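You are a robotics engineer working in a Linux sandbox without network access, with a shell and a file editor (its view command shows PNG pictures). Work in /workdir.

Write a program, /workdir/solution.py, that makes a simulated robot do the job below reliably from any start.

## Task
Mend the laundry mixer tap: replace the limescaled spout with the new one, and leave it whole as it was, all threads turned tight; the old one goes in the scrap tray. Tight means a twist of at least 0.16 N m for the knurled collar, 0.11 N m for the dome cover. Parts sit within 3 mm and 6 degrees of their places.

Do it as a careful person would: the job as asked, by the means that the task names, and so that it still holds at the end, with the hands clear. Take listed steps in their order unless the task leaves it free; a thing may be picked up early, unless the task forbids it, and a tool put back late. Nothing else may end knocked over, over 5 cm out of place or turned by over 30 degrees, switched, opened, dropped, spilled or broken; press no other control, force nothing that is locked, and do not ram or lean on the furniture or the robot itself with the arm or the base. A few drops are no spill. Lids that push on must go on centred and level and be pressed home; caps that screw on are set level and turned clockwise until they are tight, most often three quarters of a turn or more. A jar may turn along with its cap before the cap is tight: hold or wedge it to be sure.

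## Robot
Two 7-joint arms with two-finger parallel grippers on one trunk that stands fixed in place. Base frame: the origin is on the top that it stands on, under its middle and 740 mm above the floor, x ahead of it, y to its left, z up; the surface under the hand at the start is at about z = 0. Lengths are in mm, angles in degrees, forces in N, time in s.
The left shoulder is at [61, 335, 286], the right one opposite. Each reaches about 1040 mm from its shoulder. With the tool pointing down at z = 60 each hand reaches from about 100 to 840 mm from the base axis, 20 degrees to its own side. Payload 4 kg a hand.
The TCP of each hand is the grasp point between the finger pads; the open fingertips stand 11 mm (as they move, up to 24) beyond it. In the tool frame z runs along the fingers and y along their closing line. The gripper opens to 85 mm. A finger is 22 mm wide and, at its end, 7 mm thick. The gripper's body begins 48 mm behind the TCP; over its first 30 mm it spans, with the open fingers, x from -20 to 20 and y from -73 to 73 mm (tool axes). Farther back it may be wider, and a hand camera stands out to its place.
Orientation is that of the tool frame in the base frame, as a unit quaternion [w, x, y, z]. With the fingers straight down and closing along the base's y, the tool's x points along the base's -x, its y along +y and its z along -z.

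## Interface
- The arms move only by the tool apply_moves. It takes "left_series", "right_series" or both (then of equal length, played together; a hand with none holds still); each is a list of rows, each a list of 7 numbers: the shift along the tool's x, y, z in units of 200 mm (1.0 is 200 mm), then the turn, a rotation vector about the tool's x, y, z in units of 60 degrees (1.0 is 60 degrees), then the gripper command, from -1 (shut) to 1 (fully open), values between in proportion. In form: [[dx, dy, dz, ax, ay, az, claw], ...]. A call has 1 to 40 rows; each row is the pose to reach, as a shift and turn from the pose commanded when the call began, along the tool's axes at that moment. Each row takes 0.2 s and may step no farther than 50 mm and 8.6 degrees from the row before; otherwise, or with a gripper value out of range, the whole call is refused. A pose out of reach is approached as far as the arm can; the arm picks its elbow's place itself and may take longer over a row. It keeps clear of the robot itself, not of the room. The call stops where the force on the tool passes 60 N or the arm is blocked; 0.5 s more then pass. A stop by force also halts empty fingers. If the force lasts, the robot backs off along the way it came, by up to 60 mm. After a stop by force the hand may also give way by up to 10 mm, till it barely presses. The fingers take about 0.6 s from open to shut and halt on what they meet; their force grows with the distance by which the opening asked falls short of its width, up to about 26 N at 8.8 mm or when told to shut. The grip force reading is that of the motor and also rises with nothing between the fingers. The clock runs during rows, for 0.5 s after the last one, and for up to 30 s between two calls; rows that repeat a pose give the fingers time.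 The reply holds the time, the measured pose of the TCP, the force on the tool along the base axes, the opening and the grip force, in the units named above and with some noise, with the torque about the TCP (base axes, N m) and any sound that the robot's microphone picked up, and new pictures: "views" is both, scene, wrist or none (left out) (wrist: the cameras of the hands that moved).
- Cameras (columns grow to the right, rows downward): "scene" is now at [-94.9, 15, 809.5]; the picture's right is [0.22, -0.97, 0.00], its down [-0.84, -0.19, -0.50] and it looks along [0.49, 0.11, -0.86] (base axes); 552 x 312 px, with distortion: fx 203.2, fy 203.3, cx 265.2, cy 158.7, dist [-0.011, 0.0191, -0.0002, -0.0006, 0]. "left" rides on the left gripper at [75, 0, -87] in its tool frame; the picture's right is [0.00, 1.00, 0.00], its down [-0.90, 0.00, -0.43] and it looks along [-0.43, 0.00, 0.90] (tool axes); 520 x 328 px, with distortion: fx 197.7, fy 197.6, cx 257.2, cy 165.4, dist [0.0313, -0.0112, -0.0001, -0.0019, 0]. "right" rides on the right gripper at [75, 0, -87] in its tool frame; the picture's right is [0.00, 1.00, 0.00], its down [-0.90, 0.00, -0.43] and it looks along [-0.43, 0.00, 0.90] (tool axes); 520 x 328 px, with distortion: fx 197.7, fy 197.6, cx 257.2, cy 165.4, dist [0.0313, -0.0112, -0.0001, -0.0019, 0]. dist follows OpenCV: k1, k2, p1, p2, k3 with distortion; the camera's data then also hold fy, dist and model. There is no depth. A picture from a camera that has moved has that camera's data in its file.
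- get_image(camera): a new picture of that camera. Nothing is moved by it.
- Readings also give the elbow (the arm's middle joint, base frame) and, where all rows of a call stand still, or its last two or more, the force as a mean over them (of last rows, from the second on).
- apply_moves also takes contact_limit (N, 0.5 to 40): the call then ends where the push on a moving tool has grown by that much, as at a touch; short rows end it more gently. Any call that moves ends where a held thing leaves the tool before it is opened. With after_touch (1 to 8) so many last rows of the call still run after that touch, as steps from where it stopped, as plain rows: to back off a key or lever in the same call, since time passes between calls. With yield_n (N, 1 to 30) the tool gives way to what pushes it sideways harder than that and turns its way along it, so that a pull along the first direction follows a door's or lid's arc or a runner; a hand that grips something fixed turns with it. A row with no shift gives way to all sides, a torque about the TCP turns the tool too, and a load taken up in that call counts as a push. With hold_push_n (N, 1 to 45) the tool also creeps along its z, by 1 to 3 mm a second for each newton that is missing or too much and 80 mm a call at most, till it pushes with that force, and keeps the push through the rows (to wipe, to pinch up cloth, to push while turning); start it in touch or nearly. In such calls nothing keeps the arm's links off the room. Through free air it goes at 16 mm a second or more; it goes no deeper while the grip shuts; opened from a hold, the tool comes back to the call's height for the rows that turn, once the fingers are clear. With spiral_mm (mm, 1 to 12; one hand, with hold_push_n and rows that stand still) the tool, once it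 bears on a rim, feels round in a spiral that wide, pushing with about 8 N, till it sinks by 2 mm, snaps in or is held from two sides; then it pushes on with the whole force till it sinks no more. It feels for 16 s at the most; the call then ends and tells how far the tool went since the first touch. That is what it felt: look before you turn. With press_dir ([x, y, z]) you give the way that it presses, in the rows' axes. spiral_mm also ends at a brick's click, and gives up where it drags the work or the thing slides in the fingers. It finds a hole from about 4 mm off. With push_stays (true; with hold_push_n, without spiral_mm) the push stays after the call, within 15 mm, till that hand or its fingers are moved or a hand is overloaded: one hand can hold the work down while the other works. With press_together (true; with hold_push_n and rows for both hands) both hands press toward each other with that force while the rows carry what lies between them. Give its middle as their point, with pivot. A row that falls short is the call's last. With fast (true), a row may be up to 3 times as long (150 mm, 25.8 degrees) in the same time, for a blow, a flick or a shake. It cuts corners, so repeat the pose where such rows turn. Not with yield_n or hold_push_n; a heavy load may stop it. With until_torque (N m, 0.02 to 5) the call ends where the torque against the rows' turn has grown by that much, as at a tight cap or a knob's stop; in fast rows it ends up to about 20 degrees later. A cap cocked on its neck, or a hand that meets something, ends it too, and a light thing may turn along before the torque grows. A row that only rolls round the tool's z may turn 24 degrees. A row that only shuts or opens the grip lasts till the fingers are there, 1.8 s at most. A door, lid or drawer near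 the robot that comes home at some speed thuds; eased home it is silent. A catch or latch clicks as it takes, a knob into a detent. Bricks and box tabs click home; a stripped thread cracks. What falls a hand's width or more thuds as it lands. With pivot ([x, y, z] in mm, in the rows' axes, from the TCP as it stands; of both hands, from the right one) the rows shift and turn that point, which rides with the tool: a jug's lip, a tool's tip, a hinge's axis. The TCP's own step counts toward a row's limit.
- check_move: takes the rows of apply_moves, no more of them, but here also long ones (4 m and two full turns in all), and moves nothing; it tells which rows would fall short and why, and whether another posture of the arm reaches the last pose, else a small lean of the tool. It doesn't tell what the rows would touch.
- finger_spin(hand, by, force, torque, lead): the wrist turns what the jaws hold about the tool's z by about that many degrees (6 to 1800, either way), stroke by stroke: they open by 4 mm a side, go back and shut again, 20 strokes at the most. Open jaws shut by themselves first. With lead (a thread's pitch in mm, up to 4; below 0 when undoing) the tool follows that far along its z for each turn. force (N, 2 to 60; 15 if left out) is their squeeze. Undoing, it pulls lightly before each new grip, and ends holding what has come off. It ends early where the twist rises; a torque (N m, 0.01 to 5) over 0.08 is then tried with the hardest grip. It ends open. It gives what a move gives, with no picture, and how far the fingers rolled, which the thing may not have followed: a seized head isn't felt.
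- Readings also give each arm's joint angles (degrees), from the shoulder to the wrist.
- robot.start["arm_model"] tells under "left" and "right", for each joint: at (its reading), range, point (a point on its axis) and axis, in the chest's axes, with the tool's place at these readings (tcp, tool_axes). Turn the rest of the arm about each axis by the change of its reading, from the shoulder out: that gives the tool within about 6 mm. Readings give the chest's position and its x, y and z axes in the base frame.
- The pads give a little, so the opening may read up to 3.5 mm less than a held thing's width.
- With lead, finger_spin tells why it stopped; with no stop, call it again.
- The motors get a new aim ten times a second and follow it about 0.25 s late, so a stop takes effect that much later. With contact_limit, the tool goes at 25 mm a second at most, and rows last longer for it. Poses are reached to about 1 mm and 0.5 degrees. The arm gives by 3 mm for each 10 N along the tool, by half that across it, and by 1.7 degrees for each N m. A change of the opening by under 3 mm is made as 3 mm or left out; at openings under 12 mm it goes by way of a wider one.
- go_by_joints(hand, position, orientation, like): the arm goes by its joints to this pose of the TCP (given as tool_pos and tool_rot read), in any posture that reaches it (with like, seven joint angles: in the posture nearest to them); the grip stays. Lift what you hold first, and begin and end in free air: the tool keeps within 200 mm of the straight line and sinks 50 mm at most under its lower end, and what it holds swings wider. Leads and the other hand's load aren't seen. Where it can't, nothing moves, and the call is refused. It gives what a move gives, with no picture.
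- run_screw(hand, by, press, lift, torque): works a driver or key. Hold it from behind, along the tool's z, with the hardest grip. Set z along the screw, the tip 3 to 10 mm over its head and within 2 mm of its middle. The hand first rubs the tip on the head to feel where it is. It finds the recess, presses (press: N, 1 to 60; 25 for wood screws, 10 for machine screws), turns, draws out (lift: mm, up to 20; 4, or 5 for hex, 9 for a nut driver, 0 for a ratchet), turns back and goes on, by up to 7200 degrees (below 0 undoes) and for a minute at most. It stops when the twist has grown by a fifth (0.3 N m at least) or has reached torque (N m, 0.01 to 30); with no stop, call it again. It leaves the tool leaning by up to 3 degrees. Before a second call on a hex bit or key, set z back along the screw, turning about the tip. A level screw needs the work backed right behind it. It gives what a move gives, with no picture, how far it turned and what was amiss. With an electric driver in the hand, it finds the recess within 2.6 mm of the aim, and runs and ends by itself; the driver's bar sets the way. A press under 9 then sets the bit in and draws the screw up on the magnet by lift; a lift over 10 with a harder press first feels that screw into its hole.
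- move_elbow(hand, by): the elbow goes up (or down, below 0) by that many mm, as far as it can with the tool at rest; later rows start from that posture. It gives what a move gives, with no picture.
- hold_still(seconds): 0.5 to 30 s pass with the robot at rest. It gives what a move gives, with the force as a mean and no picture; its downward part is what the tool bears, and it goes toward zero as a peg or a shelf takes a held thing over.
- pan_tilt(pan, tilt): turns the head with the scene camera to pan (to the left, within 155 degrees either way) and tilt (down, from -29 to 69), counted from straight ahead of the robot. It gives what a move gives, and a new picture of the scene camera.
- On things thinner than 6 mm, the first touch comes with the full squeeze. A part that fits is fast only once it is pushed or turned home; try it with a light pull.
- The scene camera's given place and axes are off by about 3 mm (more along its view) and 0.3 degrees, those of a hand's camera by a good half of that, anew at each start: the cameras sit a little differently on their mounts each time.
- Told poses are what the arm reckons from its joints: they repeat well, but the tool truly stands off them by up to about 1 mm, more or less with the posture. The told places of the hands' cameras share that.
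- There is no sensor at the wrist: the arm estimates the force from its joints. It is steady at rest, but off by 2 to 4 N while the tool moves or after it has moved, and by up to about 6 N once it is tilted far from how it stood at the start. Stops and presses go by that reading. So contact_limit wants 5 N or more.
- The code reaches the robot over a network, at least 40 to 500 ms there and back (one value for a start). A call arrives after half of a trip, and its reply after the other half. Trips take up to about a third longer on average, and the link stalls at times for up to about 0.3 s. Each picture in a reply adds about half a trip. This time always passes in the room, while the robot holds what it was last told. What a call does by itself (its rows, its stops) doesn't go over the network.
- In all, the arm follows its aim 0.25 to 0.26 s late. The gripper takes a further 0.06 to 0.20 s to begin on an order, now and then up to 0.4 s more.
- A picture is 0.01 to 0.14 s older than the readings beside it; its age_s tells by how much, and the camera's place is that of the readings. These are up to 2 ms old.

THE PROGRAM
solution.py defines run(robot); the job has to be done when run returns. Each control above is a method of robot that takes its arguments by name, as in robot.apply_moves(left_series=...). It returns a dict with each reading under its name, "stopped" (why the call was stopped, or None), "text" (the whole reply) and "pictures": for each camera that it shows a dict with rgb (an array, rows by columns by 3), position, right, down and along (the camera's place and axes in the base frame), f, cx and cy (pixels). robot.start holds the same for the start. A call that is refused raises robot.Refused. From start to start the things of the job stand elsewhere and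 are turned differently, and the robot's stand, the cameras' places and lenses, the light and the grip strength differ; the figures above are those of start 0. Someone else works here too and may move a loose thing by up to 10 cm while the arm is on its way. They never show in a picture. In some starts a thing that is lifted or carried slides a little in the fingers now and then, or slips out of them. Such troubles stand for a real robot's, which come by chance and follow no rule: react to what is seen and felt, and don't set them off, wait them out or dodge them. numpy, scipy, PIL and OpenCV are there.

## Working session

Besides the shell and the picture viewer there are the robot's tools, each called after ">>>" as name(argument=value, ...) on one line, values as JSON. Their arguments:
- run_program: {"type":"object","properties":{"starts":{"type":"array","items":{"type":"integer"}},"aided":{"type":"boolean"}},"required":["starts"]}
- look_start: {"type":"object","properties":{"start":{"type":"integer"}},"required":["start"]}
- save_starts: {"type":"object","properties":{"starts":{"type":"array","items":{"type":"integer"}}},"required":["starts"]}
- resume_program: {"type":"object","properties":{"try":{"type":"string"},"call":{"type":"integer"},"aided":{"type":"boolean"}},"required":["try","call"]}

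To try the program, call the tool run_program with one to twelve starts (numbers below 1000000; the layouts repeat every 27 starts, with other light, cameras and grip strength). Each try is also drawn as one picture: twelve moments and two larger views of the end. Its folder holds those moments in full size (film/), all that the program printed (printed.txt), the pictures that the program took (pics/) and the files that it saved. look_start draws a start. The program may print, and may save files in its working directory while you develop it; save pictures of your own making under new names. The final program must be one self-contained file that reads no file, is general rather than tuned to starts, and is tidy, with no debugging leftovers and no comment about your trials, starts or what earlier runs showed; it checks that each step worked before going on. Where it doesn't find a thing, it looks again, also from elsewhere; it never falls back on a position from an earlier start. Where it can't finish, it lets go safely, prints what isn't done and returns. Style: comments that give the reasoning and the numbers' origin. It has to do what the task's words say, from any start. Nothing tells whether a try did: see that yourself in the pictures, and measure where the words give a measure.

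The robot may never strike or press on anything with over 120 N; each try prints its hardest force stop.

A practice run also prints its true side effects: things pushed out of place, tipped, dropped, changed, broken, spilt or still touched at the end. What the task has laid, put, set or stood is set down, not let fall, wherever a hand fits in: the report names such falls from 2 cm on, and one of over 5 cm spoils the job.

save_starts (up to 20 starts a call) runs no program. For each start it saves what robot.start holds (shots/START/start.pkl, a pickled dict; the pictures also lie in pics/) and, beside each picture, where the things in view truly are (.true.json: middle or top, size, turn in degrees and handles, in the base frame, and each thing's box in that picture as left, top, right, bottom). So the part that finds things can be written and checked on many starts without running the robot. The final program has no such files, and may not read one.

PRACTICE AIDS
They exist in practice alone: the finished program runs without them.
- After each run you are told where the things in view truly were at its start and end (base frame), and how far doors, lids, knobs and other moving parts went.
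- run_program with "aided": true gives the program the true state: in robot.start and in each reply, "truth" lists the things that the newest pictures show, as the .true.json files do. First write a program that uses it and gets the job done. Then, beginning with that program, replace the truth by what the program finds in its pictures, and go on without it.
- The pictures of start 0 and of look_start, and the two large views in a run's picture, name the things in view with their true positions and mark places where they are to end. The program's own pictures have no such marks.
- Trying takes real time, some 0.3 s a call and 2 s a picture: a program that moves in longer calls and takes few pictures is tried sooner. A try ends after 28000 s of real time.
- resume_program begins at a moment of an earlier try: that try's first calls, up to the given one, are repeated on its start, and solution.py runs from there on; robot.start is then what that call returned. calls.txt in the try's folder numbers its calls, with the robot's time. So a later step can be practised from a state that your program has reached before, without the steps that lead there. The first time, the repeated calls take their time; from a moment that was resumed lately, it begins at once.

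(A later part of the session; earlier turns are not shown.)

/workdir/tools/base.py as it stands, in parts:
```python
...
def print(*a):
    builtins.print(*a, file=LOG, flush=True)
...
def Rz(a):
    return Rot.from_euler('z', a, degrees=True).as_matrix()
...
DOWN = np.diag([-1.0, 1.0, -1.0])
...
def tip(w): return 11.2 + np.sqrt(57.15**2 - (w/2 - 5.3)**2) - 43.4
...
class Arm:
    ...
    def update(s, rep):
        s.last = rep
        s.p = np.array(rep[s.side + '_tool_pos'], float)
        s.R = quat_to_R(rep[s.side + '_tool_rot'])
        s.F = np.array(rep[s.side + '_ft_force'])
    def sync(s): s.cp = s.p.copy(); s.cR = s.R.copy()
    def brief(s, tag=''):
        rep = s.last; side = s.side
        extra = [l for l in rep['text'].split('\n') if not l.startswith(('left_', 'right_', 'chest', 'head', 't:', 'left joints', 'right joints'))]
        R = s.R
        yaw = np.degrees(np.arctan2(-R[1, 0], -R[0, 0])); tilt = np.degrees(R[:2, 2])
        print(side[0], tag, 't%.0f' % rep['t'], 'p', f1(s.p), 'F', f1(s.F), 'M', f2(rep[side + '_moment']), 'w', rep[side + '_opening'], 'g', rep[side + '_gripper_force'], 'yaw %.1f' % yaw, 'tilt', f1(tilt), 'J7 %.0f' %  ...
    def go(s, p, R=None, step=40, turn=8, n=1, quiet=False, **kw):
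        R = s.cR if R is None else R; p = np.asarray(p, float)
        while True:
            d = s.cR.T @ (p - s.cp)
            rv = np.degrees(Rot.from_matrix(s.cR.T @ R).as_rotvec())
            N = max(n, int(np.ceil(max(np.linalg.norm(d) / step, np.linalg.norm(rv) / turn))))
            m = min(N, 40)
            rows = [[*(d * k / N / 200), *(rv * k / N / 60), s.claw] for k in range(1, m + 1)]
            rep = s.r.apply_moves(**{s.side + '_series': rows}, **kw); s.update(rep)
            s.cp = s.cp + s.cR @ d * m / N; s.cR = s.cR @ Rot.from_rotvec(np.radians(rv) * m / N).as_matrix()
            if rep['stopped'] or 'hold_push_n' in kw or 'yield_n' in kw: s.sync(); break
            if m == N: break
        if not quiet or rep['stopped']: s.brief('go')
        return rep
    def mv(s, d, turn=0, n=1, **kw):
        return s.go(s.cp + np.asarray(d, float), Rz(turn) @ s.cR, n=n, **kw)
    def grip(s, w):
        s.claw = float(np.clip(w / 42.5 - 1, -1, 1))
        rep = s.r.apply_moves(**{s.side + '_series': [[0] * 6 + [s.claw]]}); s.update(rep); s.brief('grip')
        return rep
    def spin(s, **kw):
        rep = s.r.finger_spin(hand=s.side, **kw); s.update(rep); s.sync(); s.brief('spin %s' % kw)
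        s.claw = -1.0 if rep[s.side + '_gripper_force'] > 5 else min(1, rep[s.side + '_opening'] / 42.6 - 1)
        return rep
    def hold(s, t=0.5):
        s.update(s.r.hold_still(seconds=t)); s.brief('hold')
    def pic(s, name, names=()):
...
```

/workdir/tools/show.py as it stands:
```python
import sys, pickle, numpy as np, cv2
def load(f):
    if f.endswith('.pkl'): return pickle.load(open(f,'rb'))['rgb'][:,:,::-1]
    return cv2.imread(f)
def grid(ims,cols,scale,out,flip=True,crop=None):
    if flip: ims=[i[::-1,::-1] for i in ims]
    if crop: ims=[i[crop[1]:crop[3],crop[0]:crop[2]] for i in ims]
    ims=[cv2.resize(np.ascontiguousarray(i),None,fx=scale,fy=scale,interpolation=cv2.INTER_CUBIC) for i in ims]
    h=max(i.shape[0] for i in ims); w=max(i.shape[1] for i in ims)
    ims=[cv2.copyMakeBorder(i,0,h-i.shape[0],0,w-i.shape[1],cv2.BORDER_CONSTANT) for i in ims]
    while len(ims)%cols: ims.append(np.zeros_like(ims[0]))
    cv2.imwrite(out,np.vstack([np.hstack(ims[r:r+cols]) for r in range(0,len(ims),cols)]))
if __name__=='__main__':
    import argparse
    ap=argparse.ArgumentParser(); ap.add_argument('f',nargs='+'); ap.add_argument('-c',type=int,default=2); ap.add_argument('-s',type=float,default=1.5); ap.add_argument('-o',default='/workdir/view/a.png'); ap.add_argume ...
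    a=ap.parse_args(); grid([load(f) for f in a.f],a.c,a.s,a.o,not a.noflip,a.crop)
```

View /workdir/view/a.png

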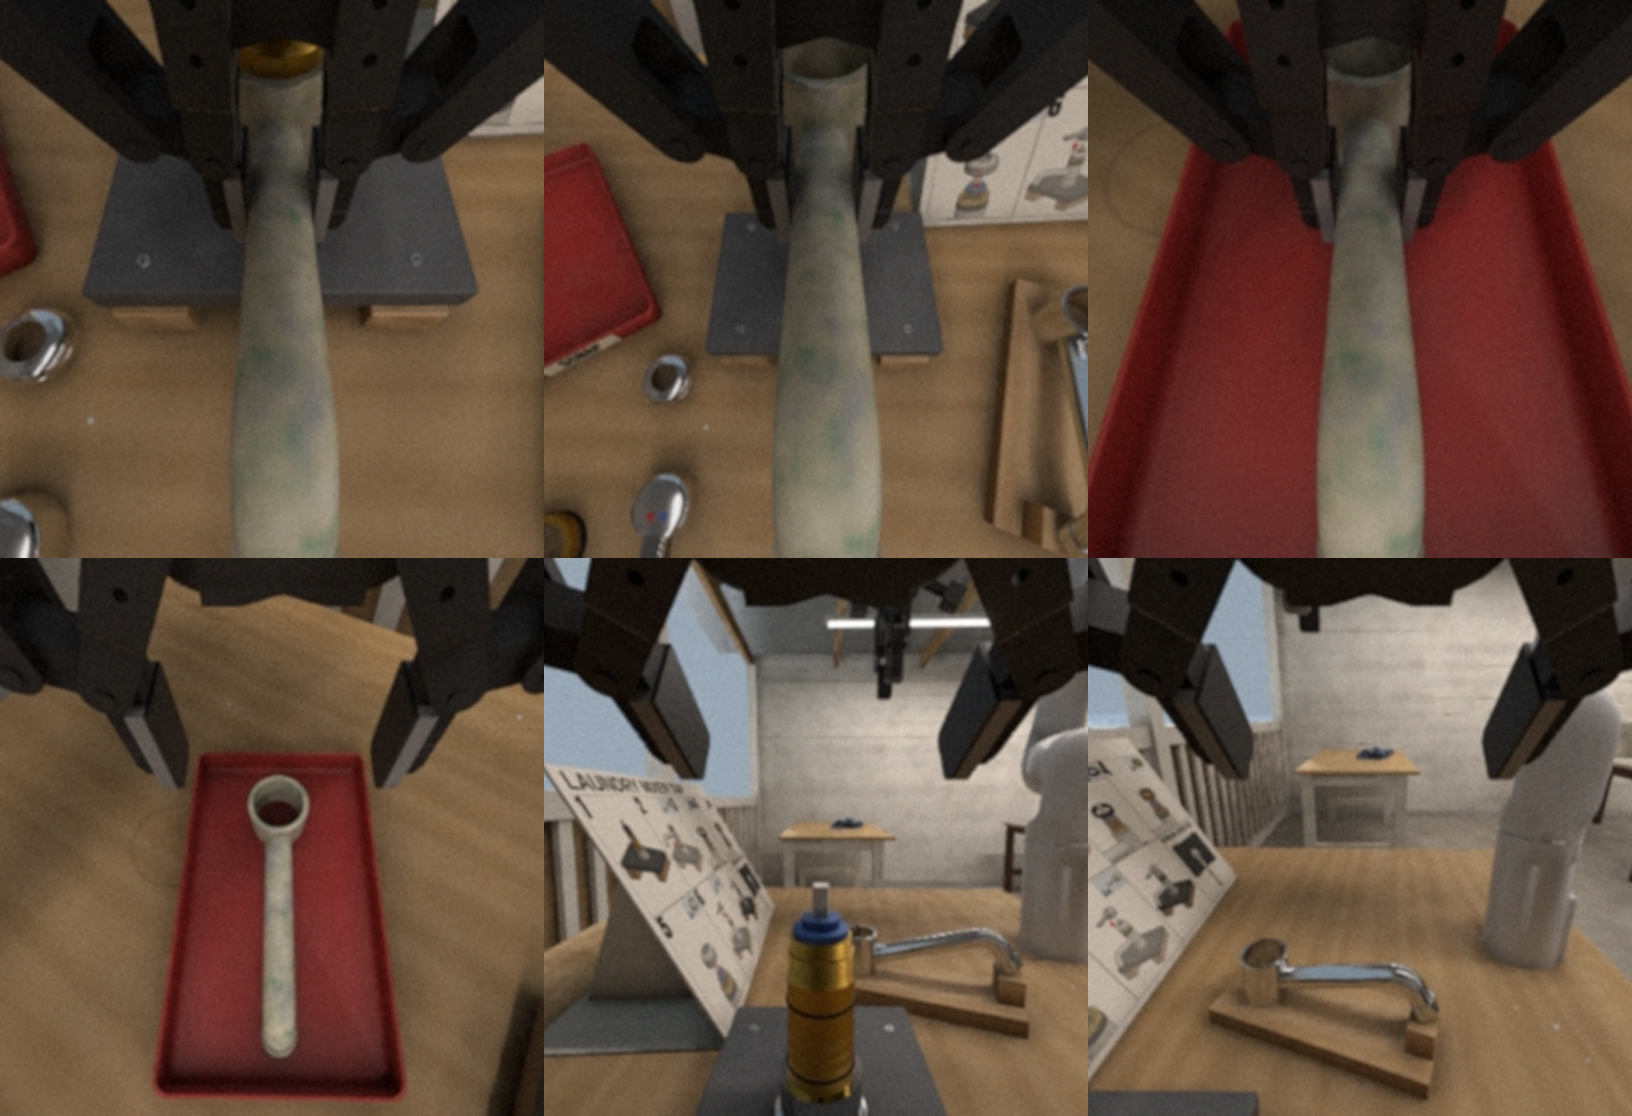

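```bash
cd /workdir; cat > exp1.py <<'E'
def run(robot):
    a = Arm(robot, 'right'); b = Arm(robot, 'left')
    b.go([300, 100, 420]); b.go([300, 350, 420], DOWN)
    u = Rz(-19) @ np.array([-1., 0, 0])
    g = np.array([374.8, -226.4, 70]) + u * 65
    a.go([330, -210, 300], Rz(-100) @ DOWN); R = Rz(161) @ DOWN
    a.go(g + [0, 0, 100], R); a.grip(50); a.pic('n0', ['new'])
    a.go(g, contact_limit=6); a.pic('n1'); a.grip(0); a.pic('n2', ['new'])
    a.mv([0, 0, 40], n=4); a.pic('n3', ['new']); a.mv([0, 0, 160])
    a.go([355, 0, 260], Rz(180) @ DOWN); a.pic('n4', ['new'])
    a.go([355, 0, 225]); a.pic('n5', ['new'])
    a.go([355, 0, 125], n=30, contact_limit=6); a.pic('n6', ['new'])
    a.grip(40); a.pic('n7', ['new']); a.mv([0, 0, 130]); a.pic('n8', ['new'])
    # collar off the ring
    a.grip(62); a.go([300, 100, 260], Rz(-120) @ DOWN); a.go([200, 218, 100]); a.go([200, 218, 9.5 + tip(48)]); a.grip(0); a.mv([0, 0, 30]); a.go([280, 260, 60]); a.mv([0, 0, -40], n=10, contact_limit=6); a.grip(62); a.mv([0, 0, 60]); a.pic('r0', ['collar', 'ring'])
    a.go([200, 218, 90]); a.go([200, 218, 1.5 + tip(50)]); a.grip(0); a.mv([0, 0, 230]); a.pic('r1', ['ring']); a.go([420, 0, 240], Rz(-90) @ DOWN); a.pic('r2', ['ring'])
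    a.go([420, 0, 200]); a.go([420, 0, 148], n=20, contact_limit=6); a.pic('r3', ['ring']); a.grip(62); a.pic('r4', ['ring']); a.mv([0, 0, 100])
    a.go([280, 260, 260], Rz(-120) @ DOWN); T = a.pic('r5', ['collar']); c = T['knurled collar']['centre']; a.go([c[0], c[1], 90]); a.go([c[0], c[1], 1.5 + tip(48)]); a.grip(0); a.mv([0, 0, 230]); a.pic('r6', ['collar'])
    a.go([420, 0, 240], Rz(0) @ DOWN); a.go([420, 0, 200]); a.go([420, 0, 155], n=20, contact_limit=6); a.pic('r7', ['collar'])
E
cat tools/base.py exp1.py > solution.py
```

```text
(no output)
```

>>> resume_program(try="011_start0", call=216, aided=true)

```text
start 0: the program ran to its end; ended at 605 s after 58 calls; force stops 0; side effects: none; picture: runs/012_start0/film.png
truly, at the start (base frame, mm): new spout middle [301.0, -201.0, 59.0], turned -109.0 degrees; glide ring middle [419.0, 0.0, 134.0], turned -90.0 degrees; knurled collar middle [420.0, 0.0, 145.0], turned -90.0 degrees; dome cover middle [420.0, 0.0, 160.0], turned -90.0 degrees; tap handle middle [382.0, 0.0, 190.0], turned -90.0 degrees; limescaled spout middle [341.0, 0.0, 117.0], turned -90.0 degrees; mixer scrap top [467.0, 304.0, 4.0], turned -59.0 degrees; spout stand middle [311.0, -204.0, 24.0], turned -109.0 degrees; leaflet middle [610.0, -319.0, 133.0], turned -88.0 degrees
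truly, at the end (base frame, mm): new spout middle [341.0, 0.0, 117.0], turned -90.0 degrees; glide ring middle [420.0, 0.0, 135.0], turned -56.0 degrees; knurled collar middle [280.0, 259.0, 6.0], turned 55.0 degrees; dome cover middle [329.0, 150.0, 9.0], turned -151.0 degrees; tap handle middle [192.0, 130.0, 20.0], turned -90.0 degrees; limescaled spout middle [454.0, 297.0, 31.0], turned -59.0 degrees; mixer scrap top [467.0, 304.0, 4.0], turned -59.0 degrees; spout stand middle [311.0, -204.0, 24.0], turned -109.0 degrees; scrap tray middle [467.0, 304.0, 14.0], turned -59.0 degrees; leaflet middle [610.0, -319.0, 133.0], turned -88.0 degrees
```

```bash
cd /workdir; tools/lg 120 | grep -E 'TRUE|stopped|out of|grip'; d=$(ls -d runs/* | tail -1); tail -1 $d/calls.txt; python3 tools/show.py $d/{n0,n3,n4,n5,n6,n8,r2,r7}.pkl -c 4 -s 1.7 --crop 130 30 390 328
```

```text
r grip t530 p 313.2 -205.0 170.5 F 0.6 1.0 -0.8 M -0.19 -0.06 0.05 w 50.0 g 0.2 yaw 161.1 tilt 0.1 0.1 J7 -50
   TRUE new spout [301.0, -201.0, 59.0] -109.0 0 [20.0, 97.0]
r grip t537 p 312.7 -205.1 70.1 F -0.1 -0.1 1.6 M 0.04 -0.11 -0.05 w 20.8 g 25.3 yaw 161.1 tilt 0.0 0.2 J7 -61
   TRUE new spout [301.0, -201.0, 59.0] -109.0 0 [20.0, 97.0]
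   TRUE new spout [301.0, -201.0, 99.0] -109.0 0 [61.0, 138.0]
   TRUE new spout [342.0, 0.0, 249.0] -90.0 0 [210.0, 288.0]
   TRUE new spout [341.0, 0.0, 214.0] -90.0 0 [176.0, 253.0]
r go t551 p 355.3 -0.2 130.0 F -0.4 0.8 -0.7 M -0.22 -0.29 0.02 w 20.8 g 25.5 yaw 179.9 tilt -0.2 0.1 J7 -65 stopped in 
   TRUE new spout [342.0, 0.0, 118.0] -90.0 0 [80.0, 157.0]
r grip t553 p 355.3 -0.2 130.0 F 0.3 0.8 1.2 M -0.16 -0.20 0.02 w 40.0 g 0.1 yaw 179.9 tilt -0.1 0.1 J7 -65
   TRUE new spout [341.0, 0.0, 117.0] -90.0 1 [76.0, 158.0]
   TRUE new spout [341.0, 0.0, 117.0] -90.0 1 [76.0, 158.0]
r grip t557 p 354.8 0.7 259.8 F 1.9 2.0 -2.3 M -0.31 0.07 0.02 w 62.0 g 0.1 yaw 179.9 tilt -0.1 0.0 J7 -59
r grip t565 p 199.4 218.3 31.3 F 2.0 0.5 1.9 M -0.21 -0.01 0.09 w 46.4 g 25.5 yaw -120.0 tilt -0.1 -0.1 J7 -40
r go t570 p 279.1 260.1 23.5 F -0.2 -0.7 0.7 M 0.11 -0.16 0.01 w 46.4 g 25.9 yaw -119.8 tilt 0.2 0.1 J7 -29 stopped in r
r grip t572 p 279.1 260.1 23.5 F -0.2 -0.4 0.3 M 0.06 -0.18 -0.02 w 61.6 g 0.1 yaw -119.8 tilt 0.2 0.1 J7 -29
   TRUE glide ring [199.0, 219.0, 4.0] -87.0 0 [0.0, 8.0]
   TRUE knurled collar [279.0, 261.0, 6.0] 42.0 0 [0.0, 12.0]
r grip t577 p 200.3 217.5 23.2 F 0.3 -0.2 -1.4 M -0.02 -0.16 -0.02 w 50.0 g 25.6 yaw -119.8 tilt 0.1 -0.1 J7 -40
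   TRUE glide ring [200.0, 220.0, 234.0] -87.0 0 [230.0, 239.0]
   TRUE glide ring [419.0, 3.0, 223.0] -58.0 1 [218.0, 227.0]
r go t587 p 420.7 -1.2 156.0 F 1.0 -2.6 0.8 M -0.02 -0.26 0.07 w 50.0 g 25.3 yaw -90.2 tilt 0.1 -0.6 J7 20 stopped in ro
   TRUE glide ring [420.0, 1.0, 138.0] -57.0 7 [129.0, 146.0]
r grip t588 p 420.2 0.2 155.8 F 0.3 0.1 -1.3 M -0.04 -0.20 0.04 w 62.0 g 0.0 yaw -90.0 tilt -0.2 0.0 J7 20
   TRUE glide ring [420.0, 0.0, 135.0] -56.0 1 [130.0, 140.0]
   TRUE knurled collar [279.0, 261.0, 6.0] 42.0 0 [0.0, 12.0]
r grip t597 p 295.2 242.2 37.5 F 4.2 -1.4 17.9 M -0.11 -0.23 -0.06 w 0.0 g 16.3 yaw -117.3 tilt 0.5 1.0 J7 -25
r go t598 p 289.8 238.6 111.2 F 0.0 1.7 -1.4 M -0.26 -0.27 0.00 w 0.0 g 20.2 yaw -117.1 tilt -0.1 0.4 J7 -23 stopped in 
   TRUE knurled collar [280.0, 259.0, 6.0] 55.0 0 [0.0, 12.0]
r go t605 p 419.5 -0.1 212.7 F -0.3 3.1 1.3 M -0.45 -0.20 -0.08 w 0.0 g 20.4 yaw 0.1 tilt 0.3 0.1 J7 101 stopped in row 
   TRUE knurled collar [280.0, 259.0, 6.0] 55.0 0 [0.0, 12.0]
274 605.0 s get_image
```

View /workdir/view/a.png

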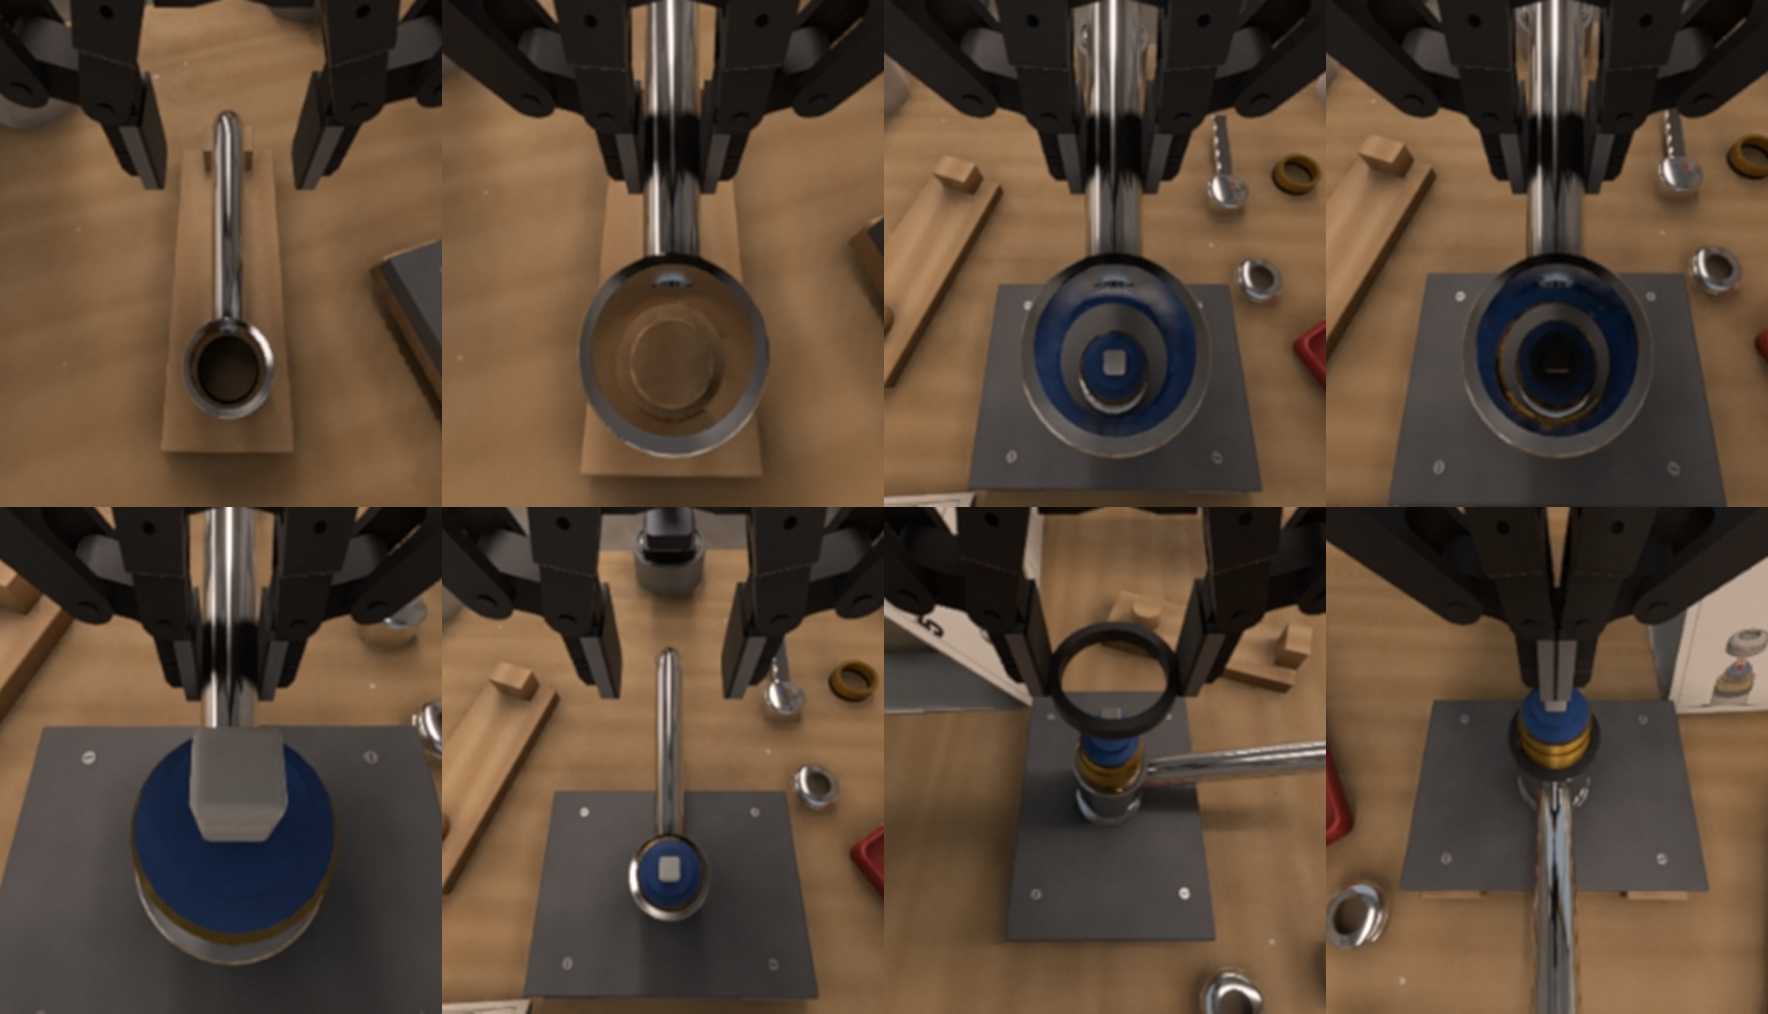

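```bash
cd /workdir; tools/lg 400 | tail -14 | head -8; d=$(ls -d runs/* | tail -1); grep -n "" $d/calls.txt | tail -16 | head -6
```

```text
r grip t588 p 420.2 0.2 155.8 F 0.3 0.1 -1.3 M -0.04 -0.20 0.04 w 62.0 g 0.0 yaw -90.0 tilt -0.2 0.0 J7 20
   TRUE glide ring [420.0, 0.0, 135.0] -56.0 1 [130.0, 140.0]
r go t590 p 420.1 -0.5 256.2 F 0.0 1.4 -0.6 M -0.26 -0.19 -0.02 w 62.0 g 0.1 yaw -90.0 tilt 0.1 0.1 J7 26
r go t592 p 292.3 237.2 259.1 F 3.7 -4.4 -2.0 M 0.61 0.44 -0.21 w 62.0 g 0.0 yaw -117.7 tilt -0.6 0.7 J7 -18 right hand out of reach, approached as far as the arm can: row 8 (row 8: the arm would meet the other arm; short by 26.0 mm and 3.0 degrees)
   TRUE knurled collar [279.0, 261.0, 6.0] 42.0 0 [0.0, 12.0]
r go t594 p 289.9 240.1 91.4 F 1.3 1.9 -0.2 M -0.15 0.13 0.13 w 62.0 g 0.1 yaw -117.2 tilt 0.1 0.1 J7 -24
r go t596 p 287.0 241.2 30.6 F -3.1 -0.9 10.4 M 0.01 0.07 0.09 w 64.0 g 3.8 yaw -117.1 tilt -0.4 0.6 J7 -25
r grip t597 p 295.2 242.2 37.5 F 4.2 -1.4 17.9 M -0.11 -0.23 -0.06 w 0.0 g 16.3 yaw -117.3 tilt 0.5 1.0 J7 -25
259:259 587.0 s apply_moves
260:260 587.2 s get_image
261:261 588.5 s apply_moves
262:262 588.7 s get_image
263:263 590.2 s apply_moves
264:264 592.4 s apply_moves
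```

```bash
cd /workdir; sed -i "s/if rep\['stopped'\] or 'hold_push_n' in kw/if rep['stopped'] or 'out of reach' in rep['text'] or 'hold_push_n' in kw/" tools/base.py; cat >> tools/base.py <<'E'
def roll(a, deg, dz=0, per=20, **kw):
    n = int(np.ceil(abs(deg) / per))
    rows = [[0, 0, dz * k / n / 200, 0, 0, deg * k / n / 60, a.claw] for k in range(1, n + 1)]
    rep = a.r.apply_moves(**{a.side + '_series': rows}, **kw); a.update(rep)
    a.cp = a.cp + a.cR[:, 2] * dz; a.cR = a.cR @ Rz(deg)
    if rep['stopped'] or 'out of reach' in rep['text'] or 'hold_push_n' in kw: a.sync()
    a.brief('roll %d' % deg)
    return rep
E
cat > exp1.py <<'E'
def run(robot):
    a = Arm(robot, 'right'); b = Arm(robot, 'left')
    b.go([250, 600, 420], Rz(30) @ DOWN)
    a.go([280, 260, 260], Rz(-120) @ DOWN); T = a.pic('r5', ['collar']); c = T['knurled collar']['centre']; a.go([c[0], c[1], 90]); a.go([c[0], c[1], 1.5 + tip(48)]); a.grip(0); a.mv([0, 0, 230]); a.pic('r6', ['collar'])
    a.go([420, 0, 240], Rz(0) @ DOWN); a.go([420, 0, 200]); a.go([420, 0, 155], n=20, contact_limit=6); a.pic('r7', ['collar'])
    a.mv([0,0,-1]); print(a.last['right_joint angles'])
    for k in range(8):
        a.grip(0)
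        rep = roll(a, 240, 1.0, until_torque=0.3); a.pic('r8', ['collar', 'ring', 'new']); print(a.last['right_joint angles'])
        if rep['stopped']: break
        a.grip(58); roll(a, -240, per=24)
    a.hold(1)
    for k in range(4): roll(a, 5)
    a.pic('r8', ['collar', 'ring', 'new'])
E
cat tools/base.py exp1.py > solution.py
```

```text
(no output)
```

>>> resume_program(try="012_start0", call=263, aided=true)

```text
start 0: the program ran to its end; ended at 679 s after 47 calls; force stops 0; side effects: mixer collar is still touched; picture: runs/013_start0/film.png
truly, at the start (base frame, mm): new spout middle [301.0, -201.0, 59.0], turned -109.0 degrees; glide ring middle [419.0, 0.0, 134.0], turned -90.0 degrees; knurled collar middle [420.0, 0.0, 145.0], turned -90.0 degrees; dome cover middle [420.0, 0.0, 160.0], turned -90.0 degrees; tap handle middle [382.0, 0.0, 190.0], turned -90.0 degrees; limescaled spout middle [341.0, 0.0, 117.0], turned -90.0 degrees; mixer scrap top [467.0, 304.0, 4.0], turned -59.0 degrees; spout stand middle [311.0, -204.0, 24.0], turned -109.0 degrees; leaflet middle [610.0, -319.0, 133.0], turned -88.0 degrees
truly, at the end (base frame, mm): new spout middle [342.0, 1.0, 118.0], turned -91.0 degrees; glide ring middle [421.0, 0.0, 135.0], turned -62.0 degrees; knurled collar middle [420.0, 0.0, 145.0], turned -78.0 degrees; dome cover middle [329.0, 150.0, 9.0], turned -151.0 degrees; tap handle middle [192.0, 130.0, 20.0], turned -90.0 degrees; limescaled spout middle [454.0, 297.0, 31.0], turned -59.0 degrees; spout stand middle [311.0, -204.0, 24.0], turned -109.0 degrees; scrap tray middle [467.0, 304.0, 14.0], turned -59.0 degrees; leaflet middle [610.0, -319.0, 133.0], turned -88.0 degrees
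```

```bash
cd /workdir; tools/lg 260 | tail -n +8 | grep -v 'r grip'; d=$(ls -d runs/* | tail -1); tail -1 $d/calls.txt
```

```text
   TRUE knurled collar [279.0, 263.0, 236.0] 43.0 0 [230.0, 242.0]
r go t607 p 420.0 -0.4 239.8 F 0.8 1.9 -2.2 M -0.37 -0.07 -0.01 w 46.4 g 25.6 yaw -0.0 tilt -0.2 -0.2 J7 104
r go t608 p 420.0 0.0 199.4 F -0.2 1.6 0.1 M -0.28 -0.36 0.02 w 46.4 g 25.6 yaw -0.1 tilt -0.2 -0.3 J7 101
r go t612 p 421.9 -0.3 171.2 F 2.2 1.2 -1.8 M -0.30 -0.35 -0.01 w 46.4 g 25.3 yaw -0.3 tilt 0.3 -0.3 J7 99 stopped in row 16 (right hand): the force on the tool changed by as much as was asked; the commanded pose now lies on the row's line, as far along as the
   TRUE knurled collar [419.0, 0.0, 155.0] 163.0 1 [148.0, 161.0]
r go t613 p 421.9 -0.3 171.2 F 3.5 1.8 -0.1 M -0.40 -0.42 -0.06 w 46.4 g 25.2 yaw 0.0 tilt 0.3 -0.3 J7 99
[7.4, 49.6, -67.1, 88.1, 47.3, 74.4, 99.3]
r roll 240 t618 p 421.1 0.5 170.4 F 3.4 0.2 -1.1 M -0.22 -0.16 0.03 w 46.4 g 25.5 yaw 119.5 tilt 0.0 -0.4 J7 -60
   TRUE new spout [341.0, 0.0, 117.0] -90.0 1 [76.0, 158.0]
   TRUE glide ring [420.0, 0.0, 135.0] -56.0 1 [130.0, 140.0]
   TRUE knurled collar [419.0, 0.0, 153.0] -77.0 1 [147.0, 160.0]
[82.9, 52.4, 78.6, 91.0, -51.5, 80.4, -59.7]
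r roll -240 t623 p 420.5 -0.4 169.8 F 0.8 0.4 -0.9 M 0.00 -0.13 -0.14 w 58.4 g 0.2 yaw 0.1 tilt 0.1 0.0 J7 88
r roll 240 t628 p 422.4 -1.4 169.6 F 2.3 -5.0 0.4 M 0.08 -0.20 0.03 w 46.0 g 25.8 yaw 119.5 tilt 0.6 -0.1 J7 -58
   TRUE new spout [341.0, 0.0, 117.0] -90.0 1 [76.0, 158.0]
   TRUE glide ring [420.0, 0.0, 135.0] -56.0 1 [130.0, 140.0]
   TRUE knurled collar [420.0, 0.0, 148.0] 45.0 0 [142.0, 154.0]
[83.5, 53.4, 80.5, 92.0, -53.1, 80.6, -58.1]
r roll -240 t635 p 419.2 0.0 168.7 F 0.4 0.7 -0.4 M -0.09 -0.07 0.09 w 58.4 g 0.2 yaw -0.2 tilt -0.1 -0.2 J7 87
r roll 240 t641 p 423.1 -2.3 168.2 F 2.4 -4.3 0.3 M -0.17 -0.32 0.17 w 46.0 g 26.0 yaw 119.2 tilt 0.7 0.0 J7 -58
   TRUE new spout [341.0, 0.0, 117.0] -90.0 1 [76.0, 158.0]
   TRUE glide ring [420.0, 0.0, 135.0] -56.0 1 [130.0, 140.0]
   TRUE knurled collar [420.0, 0.0, 147.0] 164.0 0 [141.0, 153.0]
[83.4, 53.5, 80.7, 92.3, -53.5, 80.5, -57.9]
r roll -240 t647 p 420.9 -0.2 167.4 F 0.0 0.6 -0.1 M -0.11 -0.23 -0.01 w 58.4 g 0.0 yaw -0.3 tilt -0.1 -0.2 J7 88
r roll 240 t652 p 422.5 -1.3 166.9 F -0.7 -4.2 -0.2 M -0.01 -0.59 -0.05 w 46.0 g 25.4 yaw 119.5 tilt 0.7 0.0 J7 -58
   TRUE new spout [341.0, 0.0, 117.0] -90.0 1 [76.0, 158.0]
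   TRUE glide ring [420.0, 0.0, 135.0] -56.0 1 [130.0, 140.0]
   TRUE knurled collar [420.0, 0.0, 146.0] -76.0 0 [140.0, 152.0]
[83.5, 53.6, 80.6, 92.3, -53.6, 80.4, -57.7]
r roll -240 t658 p 420.4 -0.1 166.9 F -0.3 2.0 -1.2 M -0.31 -0.18 -0.02 w 58.4 g 0.1 yaw -0.0 tilt 0.0 0.0 J7 87
r roll 240 t663 p 422.5 -1.7 166.1 F 0.7 -5.1 -1.9 M 0.13 -0.23 0.01 w 46.0 g 25.9 yaw 119.5 tilt 0.7 0.1 J7 -58
   TRUE new spout [341.0, 0.0, 117.0] -90.0 1 [76.0, 158.0]
   TRUE glide ring [420.0, 0.0, 135.0] -59.0 0 [131.0, 139.0]
   TRUE knurled collar [420.0, 0.0, 145.0] 44.0 0 [139.0, 151.0]
[83.5, 53.7, 80.7, 92.5, -53.7, 80.3, -57.6]
r roll -240 t669 p 420.8 -0.2 166.1 F -0.1 0.9 -1.1 M -0.09 -0.09 0.15 w 58.4 g 0.0 yaw -0.0 tilt 0.0 -0.1 J7 88
r roll 240 t673 p 422.1 -0.5 164.9 F -1.0 0.8 -0.1 M -0.04 -0.33 -0.02 w 46.0 g 23.1 yaw -123.0 tilt -0.2 0.0 J7 13 stopped in row 8 (right hand): the torque grew by the amount asked; the commanded pose is now the measured one
   TRUE new spout [342.0, 0.0, 118.0] -90.0 1 [78.0, 158.0]
   TRUE glide ring [421.0, 0.0, 135.0] -61.0 0 [131.0, 139.0]
   TRUE knurled collar [420.0, 0.0, 145.0] -77.0 0 [139.0, 151.0]
[39.4, 32.3, -4.2, 89.9, 2.4, 57.9, 12.8]
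r hold t675 p 422.1 -0.5 164.9 F -0.5 0.7 0.4 M -0.04 -0.31 -0.03 w 46.0 g 22.3 yaw -122.9 tilt -0.3 -0.0 J7 13
r roll 5 t676 p 422.2 -0.4 164.9 F -0.2 1.1 0.5 M -0.30 -0.35 0.54 w 46.4 g 23.1 yaw -126.7 tilt -0.2 0.2 J7 10
r roll 5 t677 p 422.3 -0.4 164.8 F -1.0 1.0 0.2 M -0.08 -0.37 0.54 w 47.2 g 24.8 yaw -131.8 tilt -0.2 0.2 J7 5
r roll 5 t678 p 422.6 -0.3 164.7 F 0.1 1.3 0.0 M -0.10 -0.33 0.42 w 47.6 g 25.9 yaw -137.3 tilt -0.2 0.2 J7 1
r roll 5 t678 p 422.7 -0.3 164.6 F 1.5 1.5 -0.2 M -0.10 -0.28 0.32 w 47.6 g 25.2 yaw -142.3 tilt -0.0 0.5 J7 -4
   TRUE new spout [342.0, 1.0, 118.0] -91.0 1 [78.0, 157.0]
   TRUE glide ring [421.0, 0.0, 135.0] -62.0 0 [131.0, 139.0]
   TRUE knurled collar [420.0, 0.0, 145.0] -78.0 0 [139.0, 151.0]
310 678.7 s get_image
```

```bash
cd /workdir; cat > exp1.py <<'E'
def run(robot):
    a = Arm(robot, 'right'); b = Arm(robot, 'left')
    a.grip(62); a.go([420, 0, 260], Rz(-120) @ DOWN); a.pic('u0'); a.go([329, 150, 260]); a.go([329, 150, 90]); a.pic('u1'); a.go([329, 150, 1.5 + tip(48)]); a.grip(0); a.mv([0, 0, 230]); a.pic('u2', ['dome'])
    a.go([420, 0, 240], Rz(-70) @ DOWN); a.go([420, 0, 215]); a.go([420, 0, 170], n=20, contact_limit=6); a.pic('u3', ['dome'])
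    a.grip(58); a.pic('u4', ['dome']); a.go([420, 0, 177], Rz(-70) @ DOWN)
    for k in range(10):
        a.grip(0)
        rep = roll(a, 120, 0.4, per=12, until_torque=0.25); a.pic('u5', ['dome'])
        if rep['stopped']: break
        a.grip(58); roll(a, -120, per=24)
    a.hold(1)
    for k in range(6): roll(a, 2)
    a.pic('u6', ['dome', 'collar', 'ring', 'new'])
    a.grip(62); a.go([420, 0, 260], Rz(0) @ DOWN); a.go([230, 130, 260], Rz(-179) @ DOWN); a.go([230, 130, 90]); a.pic('v0', ['handle']); a.go([230, 130, 26]); a.grip(0); a.mv([0, 0, 230]); a.pic('v1', ['handle'])
    a.go([420, 0, 260]); a.go([420, 0, 225]); a.pic('v2', ['handle']); a.go([420, 0, 190], n=20, contact_limit=6); a.pic('v3', ['handle'])
    for k in range(7): a.mv([0, 0, -1]); a.pic('v4', ['handle'])
    a.grip(62); a.mv([0, 0, 80]); a.pic('v5', ['handle', 'dome', 'collar', 'ring', 'new'])
E
cat tools/base.py exp1.py > solution.py
```

```text
(no output)
```

>>> resume_program(try="013_start0", call=310, aided=true)

```text
start 0: the program ran to its end; ended at 800 s after 89 calls; force stops 0; side effects: none; picture: runs/014_start0/film.png
truly, at the start (base frame, mm): new spout middle [301.0, -201.0, 59.0], turned -109.0 degrees; glide ring middle [419.0, 0.0, 134.0], turned -90.0 degrees; knurled collar middle [420.0, 0.0, 145.0], turned -90.0 degrees; dome cover middle [420.0, 0.0, 160.0], turned -90.0 degrees; tap handle middle [382.0, 0.0, 190.0], turned -90.0 degrees; limescaled spout middle [341.0, 0.0, 117.0], turned -90.0 degrees; mixer scrap top [467.0, 304.0, 4.0], turned -59.0 degrees; spout stand middle [311.0, -204.0, 24.0], turned -109.0 degrees; leaflet middle [610.0, -319.0, 133.0], turned -88.0 degrees
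truly, at the end (base frame, mm): new spout middle [342.0, 1.0, 118.0], turned -91.0 degrees; glide ring middle [421.0, 0.0, 135.0], turned -62.0 degrees; knurled collar middle [420.0, 0.0, 145.0], turned -78.0 degrees; dome cover middle [420.0, 0.0, 160.0], turned -102.0 degrees; tap handle middle [382.0, 0.0, 191.0], turned -90.0 degrees; limescaled spout middle [454.0, 297.0, 31.0], turned -59.0 degrees; mixer scrap top [467.0, 304.0, 4.0], turned -59.0 degrees; spout stand middle [311.0, -204.0, 24.0], turned -109.0 degrees; scrap tray middle [467.0, 304.0, 14.0], turned -59.0 degrees; leaflet middle [610.0, -319.0, 133.0], turned -88.0 degrees
```

```bash
cd /workdir; tools/lg 170 | tail -n +9 | grep -v -E 'r grip|roll -120'; d=$(ls -d runs/* | tail -1); tail -1 $d/calls.txt
```

```text
r go t692 p 419.7 0.6 240.5 F 1.1 2.1 -1.2 M -0.25 -0.03 -0.04 w 48.0 g 25.3 yaw -70.8 tilt -0.4 -0.4 J7 59
r go t693 p 419.7 -0.4 214.9 F 0.3 0.4 -0.3 M -0.15 -0.03 0.06 w 48.0 g 25.3 yaw -70.5 tilt -0.4 -0.4 J7 59
r go t698 p 421.8 -1.3 177.0 F 2.3 -0.1 1.0 M -0.12 -0.21 -0.08 w 48.0 g 25.6 yaw -70.7 tilt -0.1 -0.3 J7 58 stopped in row 19 (right hand): the force on the tool changed
   TRUE dome cover [420.0, 0.0, 163.0] -101.0 0 [154.0, 172.0]
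   TRUE dome cover [420.0, 0.0, 163.0] -101.0 0 [154.0, 172.0]
r go t700 p 417.5 0.8 176.9 F 1.3 1.1 -0.1 M -0.15 0.01 -0.16 w 58.0 g 0.1 yaw -69.6 tilt -0.2 0.1 J7 59
r roll 120 t706 p 424.5 -1.4 177.6 F 9.9 -0.8 -0.2 M -0.13 -0.35 0.06 w 48.0 g 25.4 yaw 169.9 tilt 0.7 0.3 J7 -46
   TRUE dome cover [420.0, 0.0, 163.0] 138.0 0 [154.0, 172.0]
r roll 120 t714 p 423.1 -0.7 176.9 F 8.4 -3.1 0.1 M 0.22 -0.09 -0.09 w 48.0 g 25.2 yaw 169.8 tilt 0.4 0.3 J7 -78
   TRUE dome cover [420.0, 0.0, 162.0] 18.0 0 [153.0, 171.0]
r roll 120 t723 p 422.3 -0.5 176.8 F 5.9 0.7 -0.2 M -0.31 -0.35 -0.05 w 48.0 g 26.3 yaw 170.1 tilt 0.2 0.2 J7 -82
   TRUE dome cover [420.0, 0.0, 162.0] -102.0 0 [153.0, 171.0]
r roll 120 t732 p 422.7 -0.7 175.4 F 7.5 0.6 -0.2 M -0.39 -0.36 0.03 w 48.0 g 25.4 yaw 170.0 tilt 0.4 0.1 J7 -86
   TRUE dome cover [420.0, 0.0, 161.0] 138.0 0 [152.0, 170.0]
r roll 120 t741 p 422.2 -0.5 175.0 F 7.7 3.1 -0.8 M -0.61 -0.18 0.06 w 48.0 g 25.8 yaw 170.1 tilt 0.1 0.3 J7 -90
   TRUE dome cover [420.0, 0.0, 161.0] 18.0 0 [152.0, 170.0]
r roll 120 t750 p 421.9 -0.2 174.9 F 6.0 0.0 0.4 M -0.04 -0.49 0.15 w 48.0 g 25.7 yaw 170.4 tilt 0.3 -0.0 J7 -91
   TRUE dome cover [420.0, 0.0, 160.0] -101.0 0 [151.0, 169.0]
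r roll 120 t757 p 419.6 2.3 175.0 F -0.3 0.5 -0.3 M -0.12 -0.26 -0.09 w 46.8 g 22.9 yaw -75.5 tilt -0.0 0.3 J7 12 stopped in row 2 (right hand): the torque grew by the am
   TRUE dome cover [420.0, 0.0, 160.0] -93.0 0 [151.0, 169.0]
r hold t759 p 419.6 2.3 175.0 F -0.5 0.6 -0.2 M -0.16 -0.24 -0.12 w 46.8 g 23.1 yaw -75.5 tilt -0.0 0.3 J7 12
r roll 2 t760 p 419.6 2.6 175.0 F 0.0 2.1 -0.6 M -0.20 -0.12 0.18 w 46.4 g 22.8 yaw -76.7 tilt -0.0 0.3 J7 11
r roll 2 t761 p 419.7 2.6 175.0 F 0.5 1.5 -0.5 M -0.13 -0.08 0.25 w 46.4 g 22.7 yaw -78.6 tilt -0.0 0.3 J7 9
r roll 2 t762 p 419.8 2.6 175.0 F 0.5 1.7 -0.6 M -0.25 -0.05 0.23 w 46.4 g 22.8 yaw -80.8 tilt -0.0 0.3 J7 7
r roll 2 t762 p 419.8 2.6 175.0 F 0.9 1.4 -0.5 M -0.27 -0.04 0.14 w 46.4 g 22.6 yaw -82.5 tilt -0.0 0.3 J7 5
r roll 2 t763 p 419.9 2.6 175.0 F 3.1 3.0 -0.7 M -0.35 -0.17 0.18 w 46.4 g 22.6 yaw -84.7 tilt -0.0 0.3 J7 3
r roll 2 t764 p 420.0 2.8 175.0 F 2.9 3.2 -0.9 M -0.36 -0.31 0.47 w 46.4 g 22.7 yaw -86.1 tilt 0.1 0.2 J7 2
   TRUE new spout [342.0, 1.0, 118.0] -91.0 1 [78.0, 158.0]
   TRUE glide ring [421.0, 0.0, 135.0] -62.0 0 [131.0, 139.0]
   TRUE knurled collar [420.0, 0.0, 145.0] -78.0 0 [139.0, 151.0]
   TRUE dome cover [420.0, 0.0, 160.0] -102.0 0 [151.0, 169.0]
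r go t768 p 419.3 0.2 260.3 F -0.6 3.2 -2.3 M -0.52 -0.30 -0.06 w 61.6 g 0.2 yaw 0.3 tilt 0.2 0.3 J7 91
r go t774 p 229.3 128.8 259.6 F 1.1 0.9 0.2 M -0.24 0.07 0.02 w 61.6 g 0.1 yaw -178.9 tilt 0.2 0.0 J7 -92
r go t776 p 229.1 128.9 89.1 F 0.7 1.2 -2.2 M -0.33 -0.14 -0.09 w 61.6 g 0.0 yaw -178.6 tilt 0.0 0.0 J7 -100
   TRUE tap handle [192.0, 130.0, 20.0] -90.0 0 [0.0, 40.0]
r go t777 p 229.1 129.2 25.8 F 1.9 1.3 -0.5 M -0.25 0.09 0.10 w 61.6 g 0.0 yaw -178.6 tilt 0.0 0.0 J7 -104
r go t780 p 228.6 128.0 256.0 F -0.1 1.6 -2.5 M -0.11 -0.19 -0.01 w 44.4 g 25.7 yaw -178.6 tilt 0.2 0.0 J7 -92
   TRUE tap handle [191.0, 128.0, 251.0] -90.0 0 [231.0, 271.0]
r go t783 p 419.7 0.2 259.6 F -1.2 2.4 -0.6 M -0.36 -0.27 -0.13 w 44.4 g 26.1 yaw -178.6 tilt 0.2 0.0 J7 -65
r go t784 p 419.4 0.6 225.3 F 0.2 2.9 0.1 M -0.51 -0.21 0.02 w 44.4 g 25.5 yaw -178.6 tilt 0.3 -0.1 J7 -67
   TRUE tap handle [382.0, 1.0, 220.0] -90.0 0 [200.0, 240.0]
r go t788 p 419.5 -0.1 196.9 F 0.0 1.4 1.2 M -0.31 -0.09 -0.01 w 44.4 g 25.9 yaw -178.6 tilt 0.3 -0.1 J7 -68 stopped in row 19 (right hand): the force on the tool changed
   TRUE tap handle [382.0, 0.0, 192.0] -90.0 0 [172.0, 211.0]
r go t789 p 419.5 0.0 196.9 F -0.1 1.3 3.0 M -0.35 -0.08 -0.01 w 44.4 g 25.7 yaw -178.6 tilt 0.3 -0.1 J7 -68
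   TRUE tap handle [382.0, 0.0, 191.0] -90.0 0 [172.0, 211.0]
r go t790 p 419.5 0.0 196.9 F -0.4 0.8 5.2 M -0.35 -0.07 -0.02 w 44.4 g 26.0 yaw -178.6 tilt 0.3 -0.1 J7 -68
   TRUE tap handle [382.0, 0.0, 191.0] -90.0 0 [171.0, 211.0]
r go t792 p 419.5 0.0 196.8 F -0.7 0.4 7.1 M -0.35 -0.05 -0.02 w 44.4 g 25.5 yaw -178.6 tilt 0.3 -0.1 J7 -68
   TRUE tap handle [382.0, 0.0, 191.0] -90.0 0 [171.0, 211.0]
r go t793 p 419.5 0.0 196.8 F -1.1 0.0 9.1 M -0.39 -0.07 -0.02 w 44.4 g 26.1 yaw -178.6 tilt 0.3 -0.1 J7 -68
   TRUE tap handle [382.0, 0.0, 191.0] -90.0 0 [171.0, 211.0]
r go t794 p 419.5 0.0 196.8 F -1.4 -0.4 10.8 M -0.39 -0.02 -0.03 w 44.4 g 25.3 yaw -178.6 tilt 0.3 -0.1 J7 -68
   TRUE tap handle [382.0, 0.0, 191.0] -90.0 0 [171.0, 211.0]
r go t795 p 419.5 0.0 196.8 F -1.4 -0.4 10.7 M -0.36 -0.06 -0.01 w 44.4 g 25.8 yaw -178.6 tilt 0.3 -0.1 J7 -68
   TRUE tap handle [382.0, 0.0, 191.0] -90.0 0 [171.0, 211.0]
r go t796 p 419.5 0.0 196.8 F -1.7 -0.8 12.6 M -0.38 -0.04 0.00 w 44.4 g 26.3 yaw -178.6 tilt 0.5 -0.1 J7 -68
   TRUE tap handle [382.0, 0.0, 191.0] -90.0 0 [171.0, 211.0]
r go t800 p 419.9 -0.6 270.3 F 0.8 0.9 -0.5 M -0.07 -0.11 -0.03 w 62.4 g 0.0 yaw -178.6 tilt 0.1 0.1 J7 -63
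   TRUE new spout [342.0, 1.0, 118.0] -91.0 1 [78.0, 158.0]
   TRUE glide ring [421.0, 0.0, 135.0] -62.0 0 [131.0, 139.0]
   TRUE knurled collar [420.0, 0.0, 145.0] -78.0 0 [139.0, 151.0]
   TRUE dome cover [420.0, 0.0, 160.0] -102.0 0 [151.0, 169.0]
   TRUE tap handle [382.0, 0.0, 191.0] -90.0 0 [172.0, 211.0]
399 799.9 s get_image
```

```bash
cd /workdir; grep -h -i -E 'sound|click|crack|thud|heard' runs/*/log.txt runs/*/printed.txt | cut -c1-300 | head; cat > exp1.py <<'E'
def run(robot):
    a = Arm(robot, 'right'); b = Arm(robot, 'left')
    a.go([420, 0, 197]); a.grip(0); a.hold()
    for k in range(3): a.mv([0, 0, 1])
    a.pic('v4', ['handle']); a.go([420, 0, 197])
    for k in range(6): a.mv([0, 0, -2])
    a.pic('v4', ['handle']); a.go([420, 0, 197]); a.grip(60); a.go([420, 0, 197]); a.grip(0)
    for k in range(7): a.mv([0, 0, 1])
    a.pic('v4', ['handle'])
    a.go([420, 0, 260]); a.go([230, 130, 260]); a.go([230, 130, 40]); a.mv([0, 0, -20], n=10, contact_limit=6); a.grip(60); a.go([230, 130, 260])
    a.go([420, 0, 260], Rz(-70) @ DOWN); a.go([420, 0, 175])
    a.spin(by=60, force=60, torque=0.3, lead=1.25); a.pic('v4', ['dome'])
    a.spin(by=60, force=60, torque=0.7, lead=1.25); a.pic('v4', ['dome'])
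    a.spin(by=60, force=60, torque=2, lead=1.25); a.pic('v4', ['dome'])
E
cat tools/base.py exp1.py > solution.py
```

```text
 t 72.2 tool_p [420.0, -0.1, 203.3] ft_for [2.5, -1.1, -2.5] moment [-0.2, 0.11, 0.0] openin 44.8 grippe 25.9 yaw -0.1 tilt [ 0.46 -0.34] J7 123.5 | None ["right joints allow a turn about the tool's z of: [360.0, -90.0]", 'heard: pop']
```

>>> resume_program(try="014_start0", call=399, aided=true)

```text
start 0: the program ran to its end; ended at 879 s after 41 calls; force stops 0; side effects: none; picture: runs/015_start0/film.png
truly, at the start (base frame, mm): new spout middle [301.0, -201.0, 59.0], turned -109.0 degrees; glide ring middle [419.0, 0.0, 134.0], turned -90.0 degrees; knurled collar middle [420.0, 0.0, 145.0], turned -90.0 degrees; dome cover middle [420.0, 0.0, 160.0], turned -90.0 degrees; tap handle middle [382.0, 0.0, 190.0], turned -90.0 degrees; limescaled spout middle [341.0, 0.0, 117.0], turned -90.0 degrees; mixer scrap top [467.0, 304.0, 4.0], turned -59.0 degrees; spout stand middle [311.0, -204.0, 24.0], turned -109.0 degrees; leaflet middle [610.0, -319.0, 133.0], turned -88.0 degrees
truly, at the end (base frame, mm): new spout middle [342.0, 1.0, 118.0], turned -91.0 degrees; glide ring middle [421.0, 0.0, 135.0], turned -62.0 degrees; knurled collar middle [420.0, 0.0, 145.0], turned -78.0 degrees; dome cover middle [420.0, 0.0, 160.0], turned -102.0 degrees; tap handle middle [192.0, 130.0, 20.0], turned -90.0 degrees; limescaled spout middle [454.0, 297.0, 31.0], turned -59.0 degrees; mixer scrap top [467.0, 304.0, 4.0], turned -59.0 degrees; spout stand middle [311.0, -204.0, 24.0], turned -109.0 degrees; scrap tray middle [467.0, 304.0, 14.0], turned -59.0 degrees; leaflet middle [610.0, -319.0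, 133.0], turned -88.0 degrees
```

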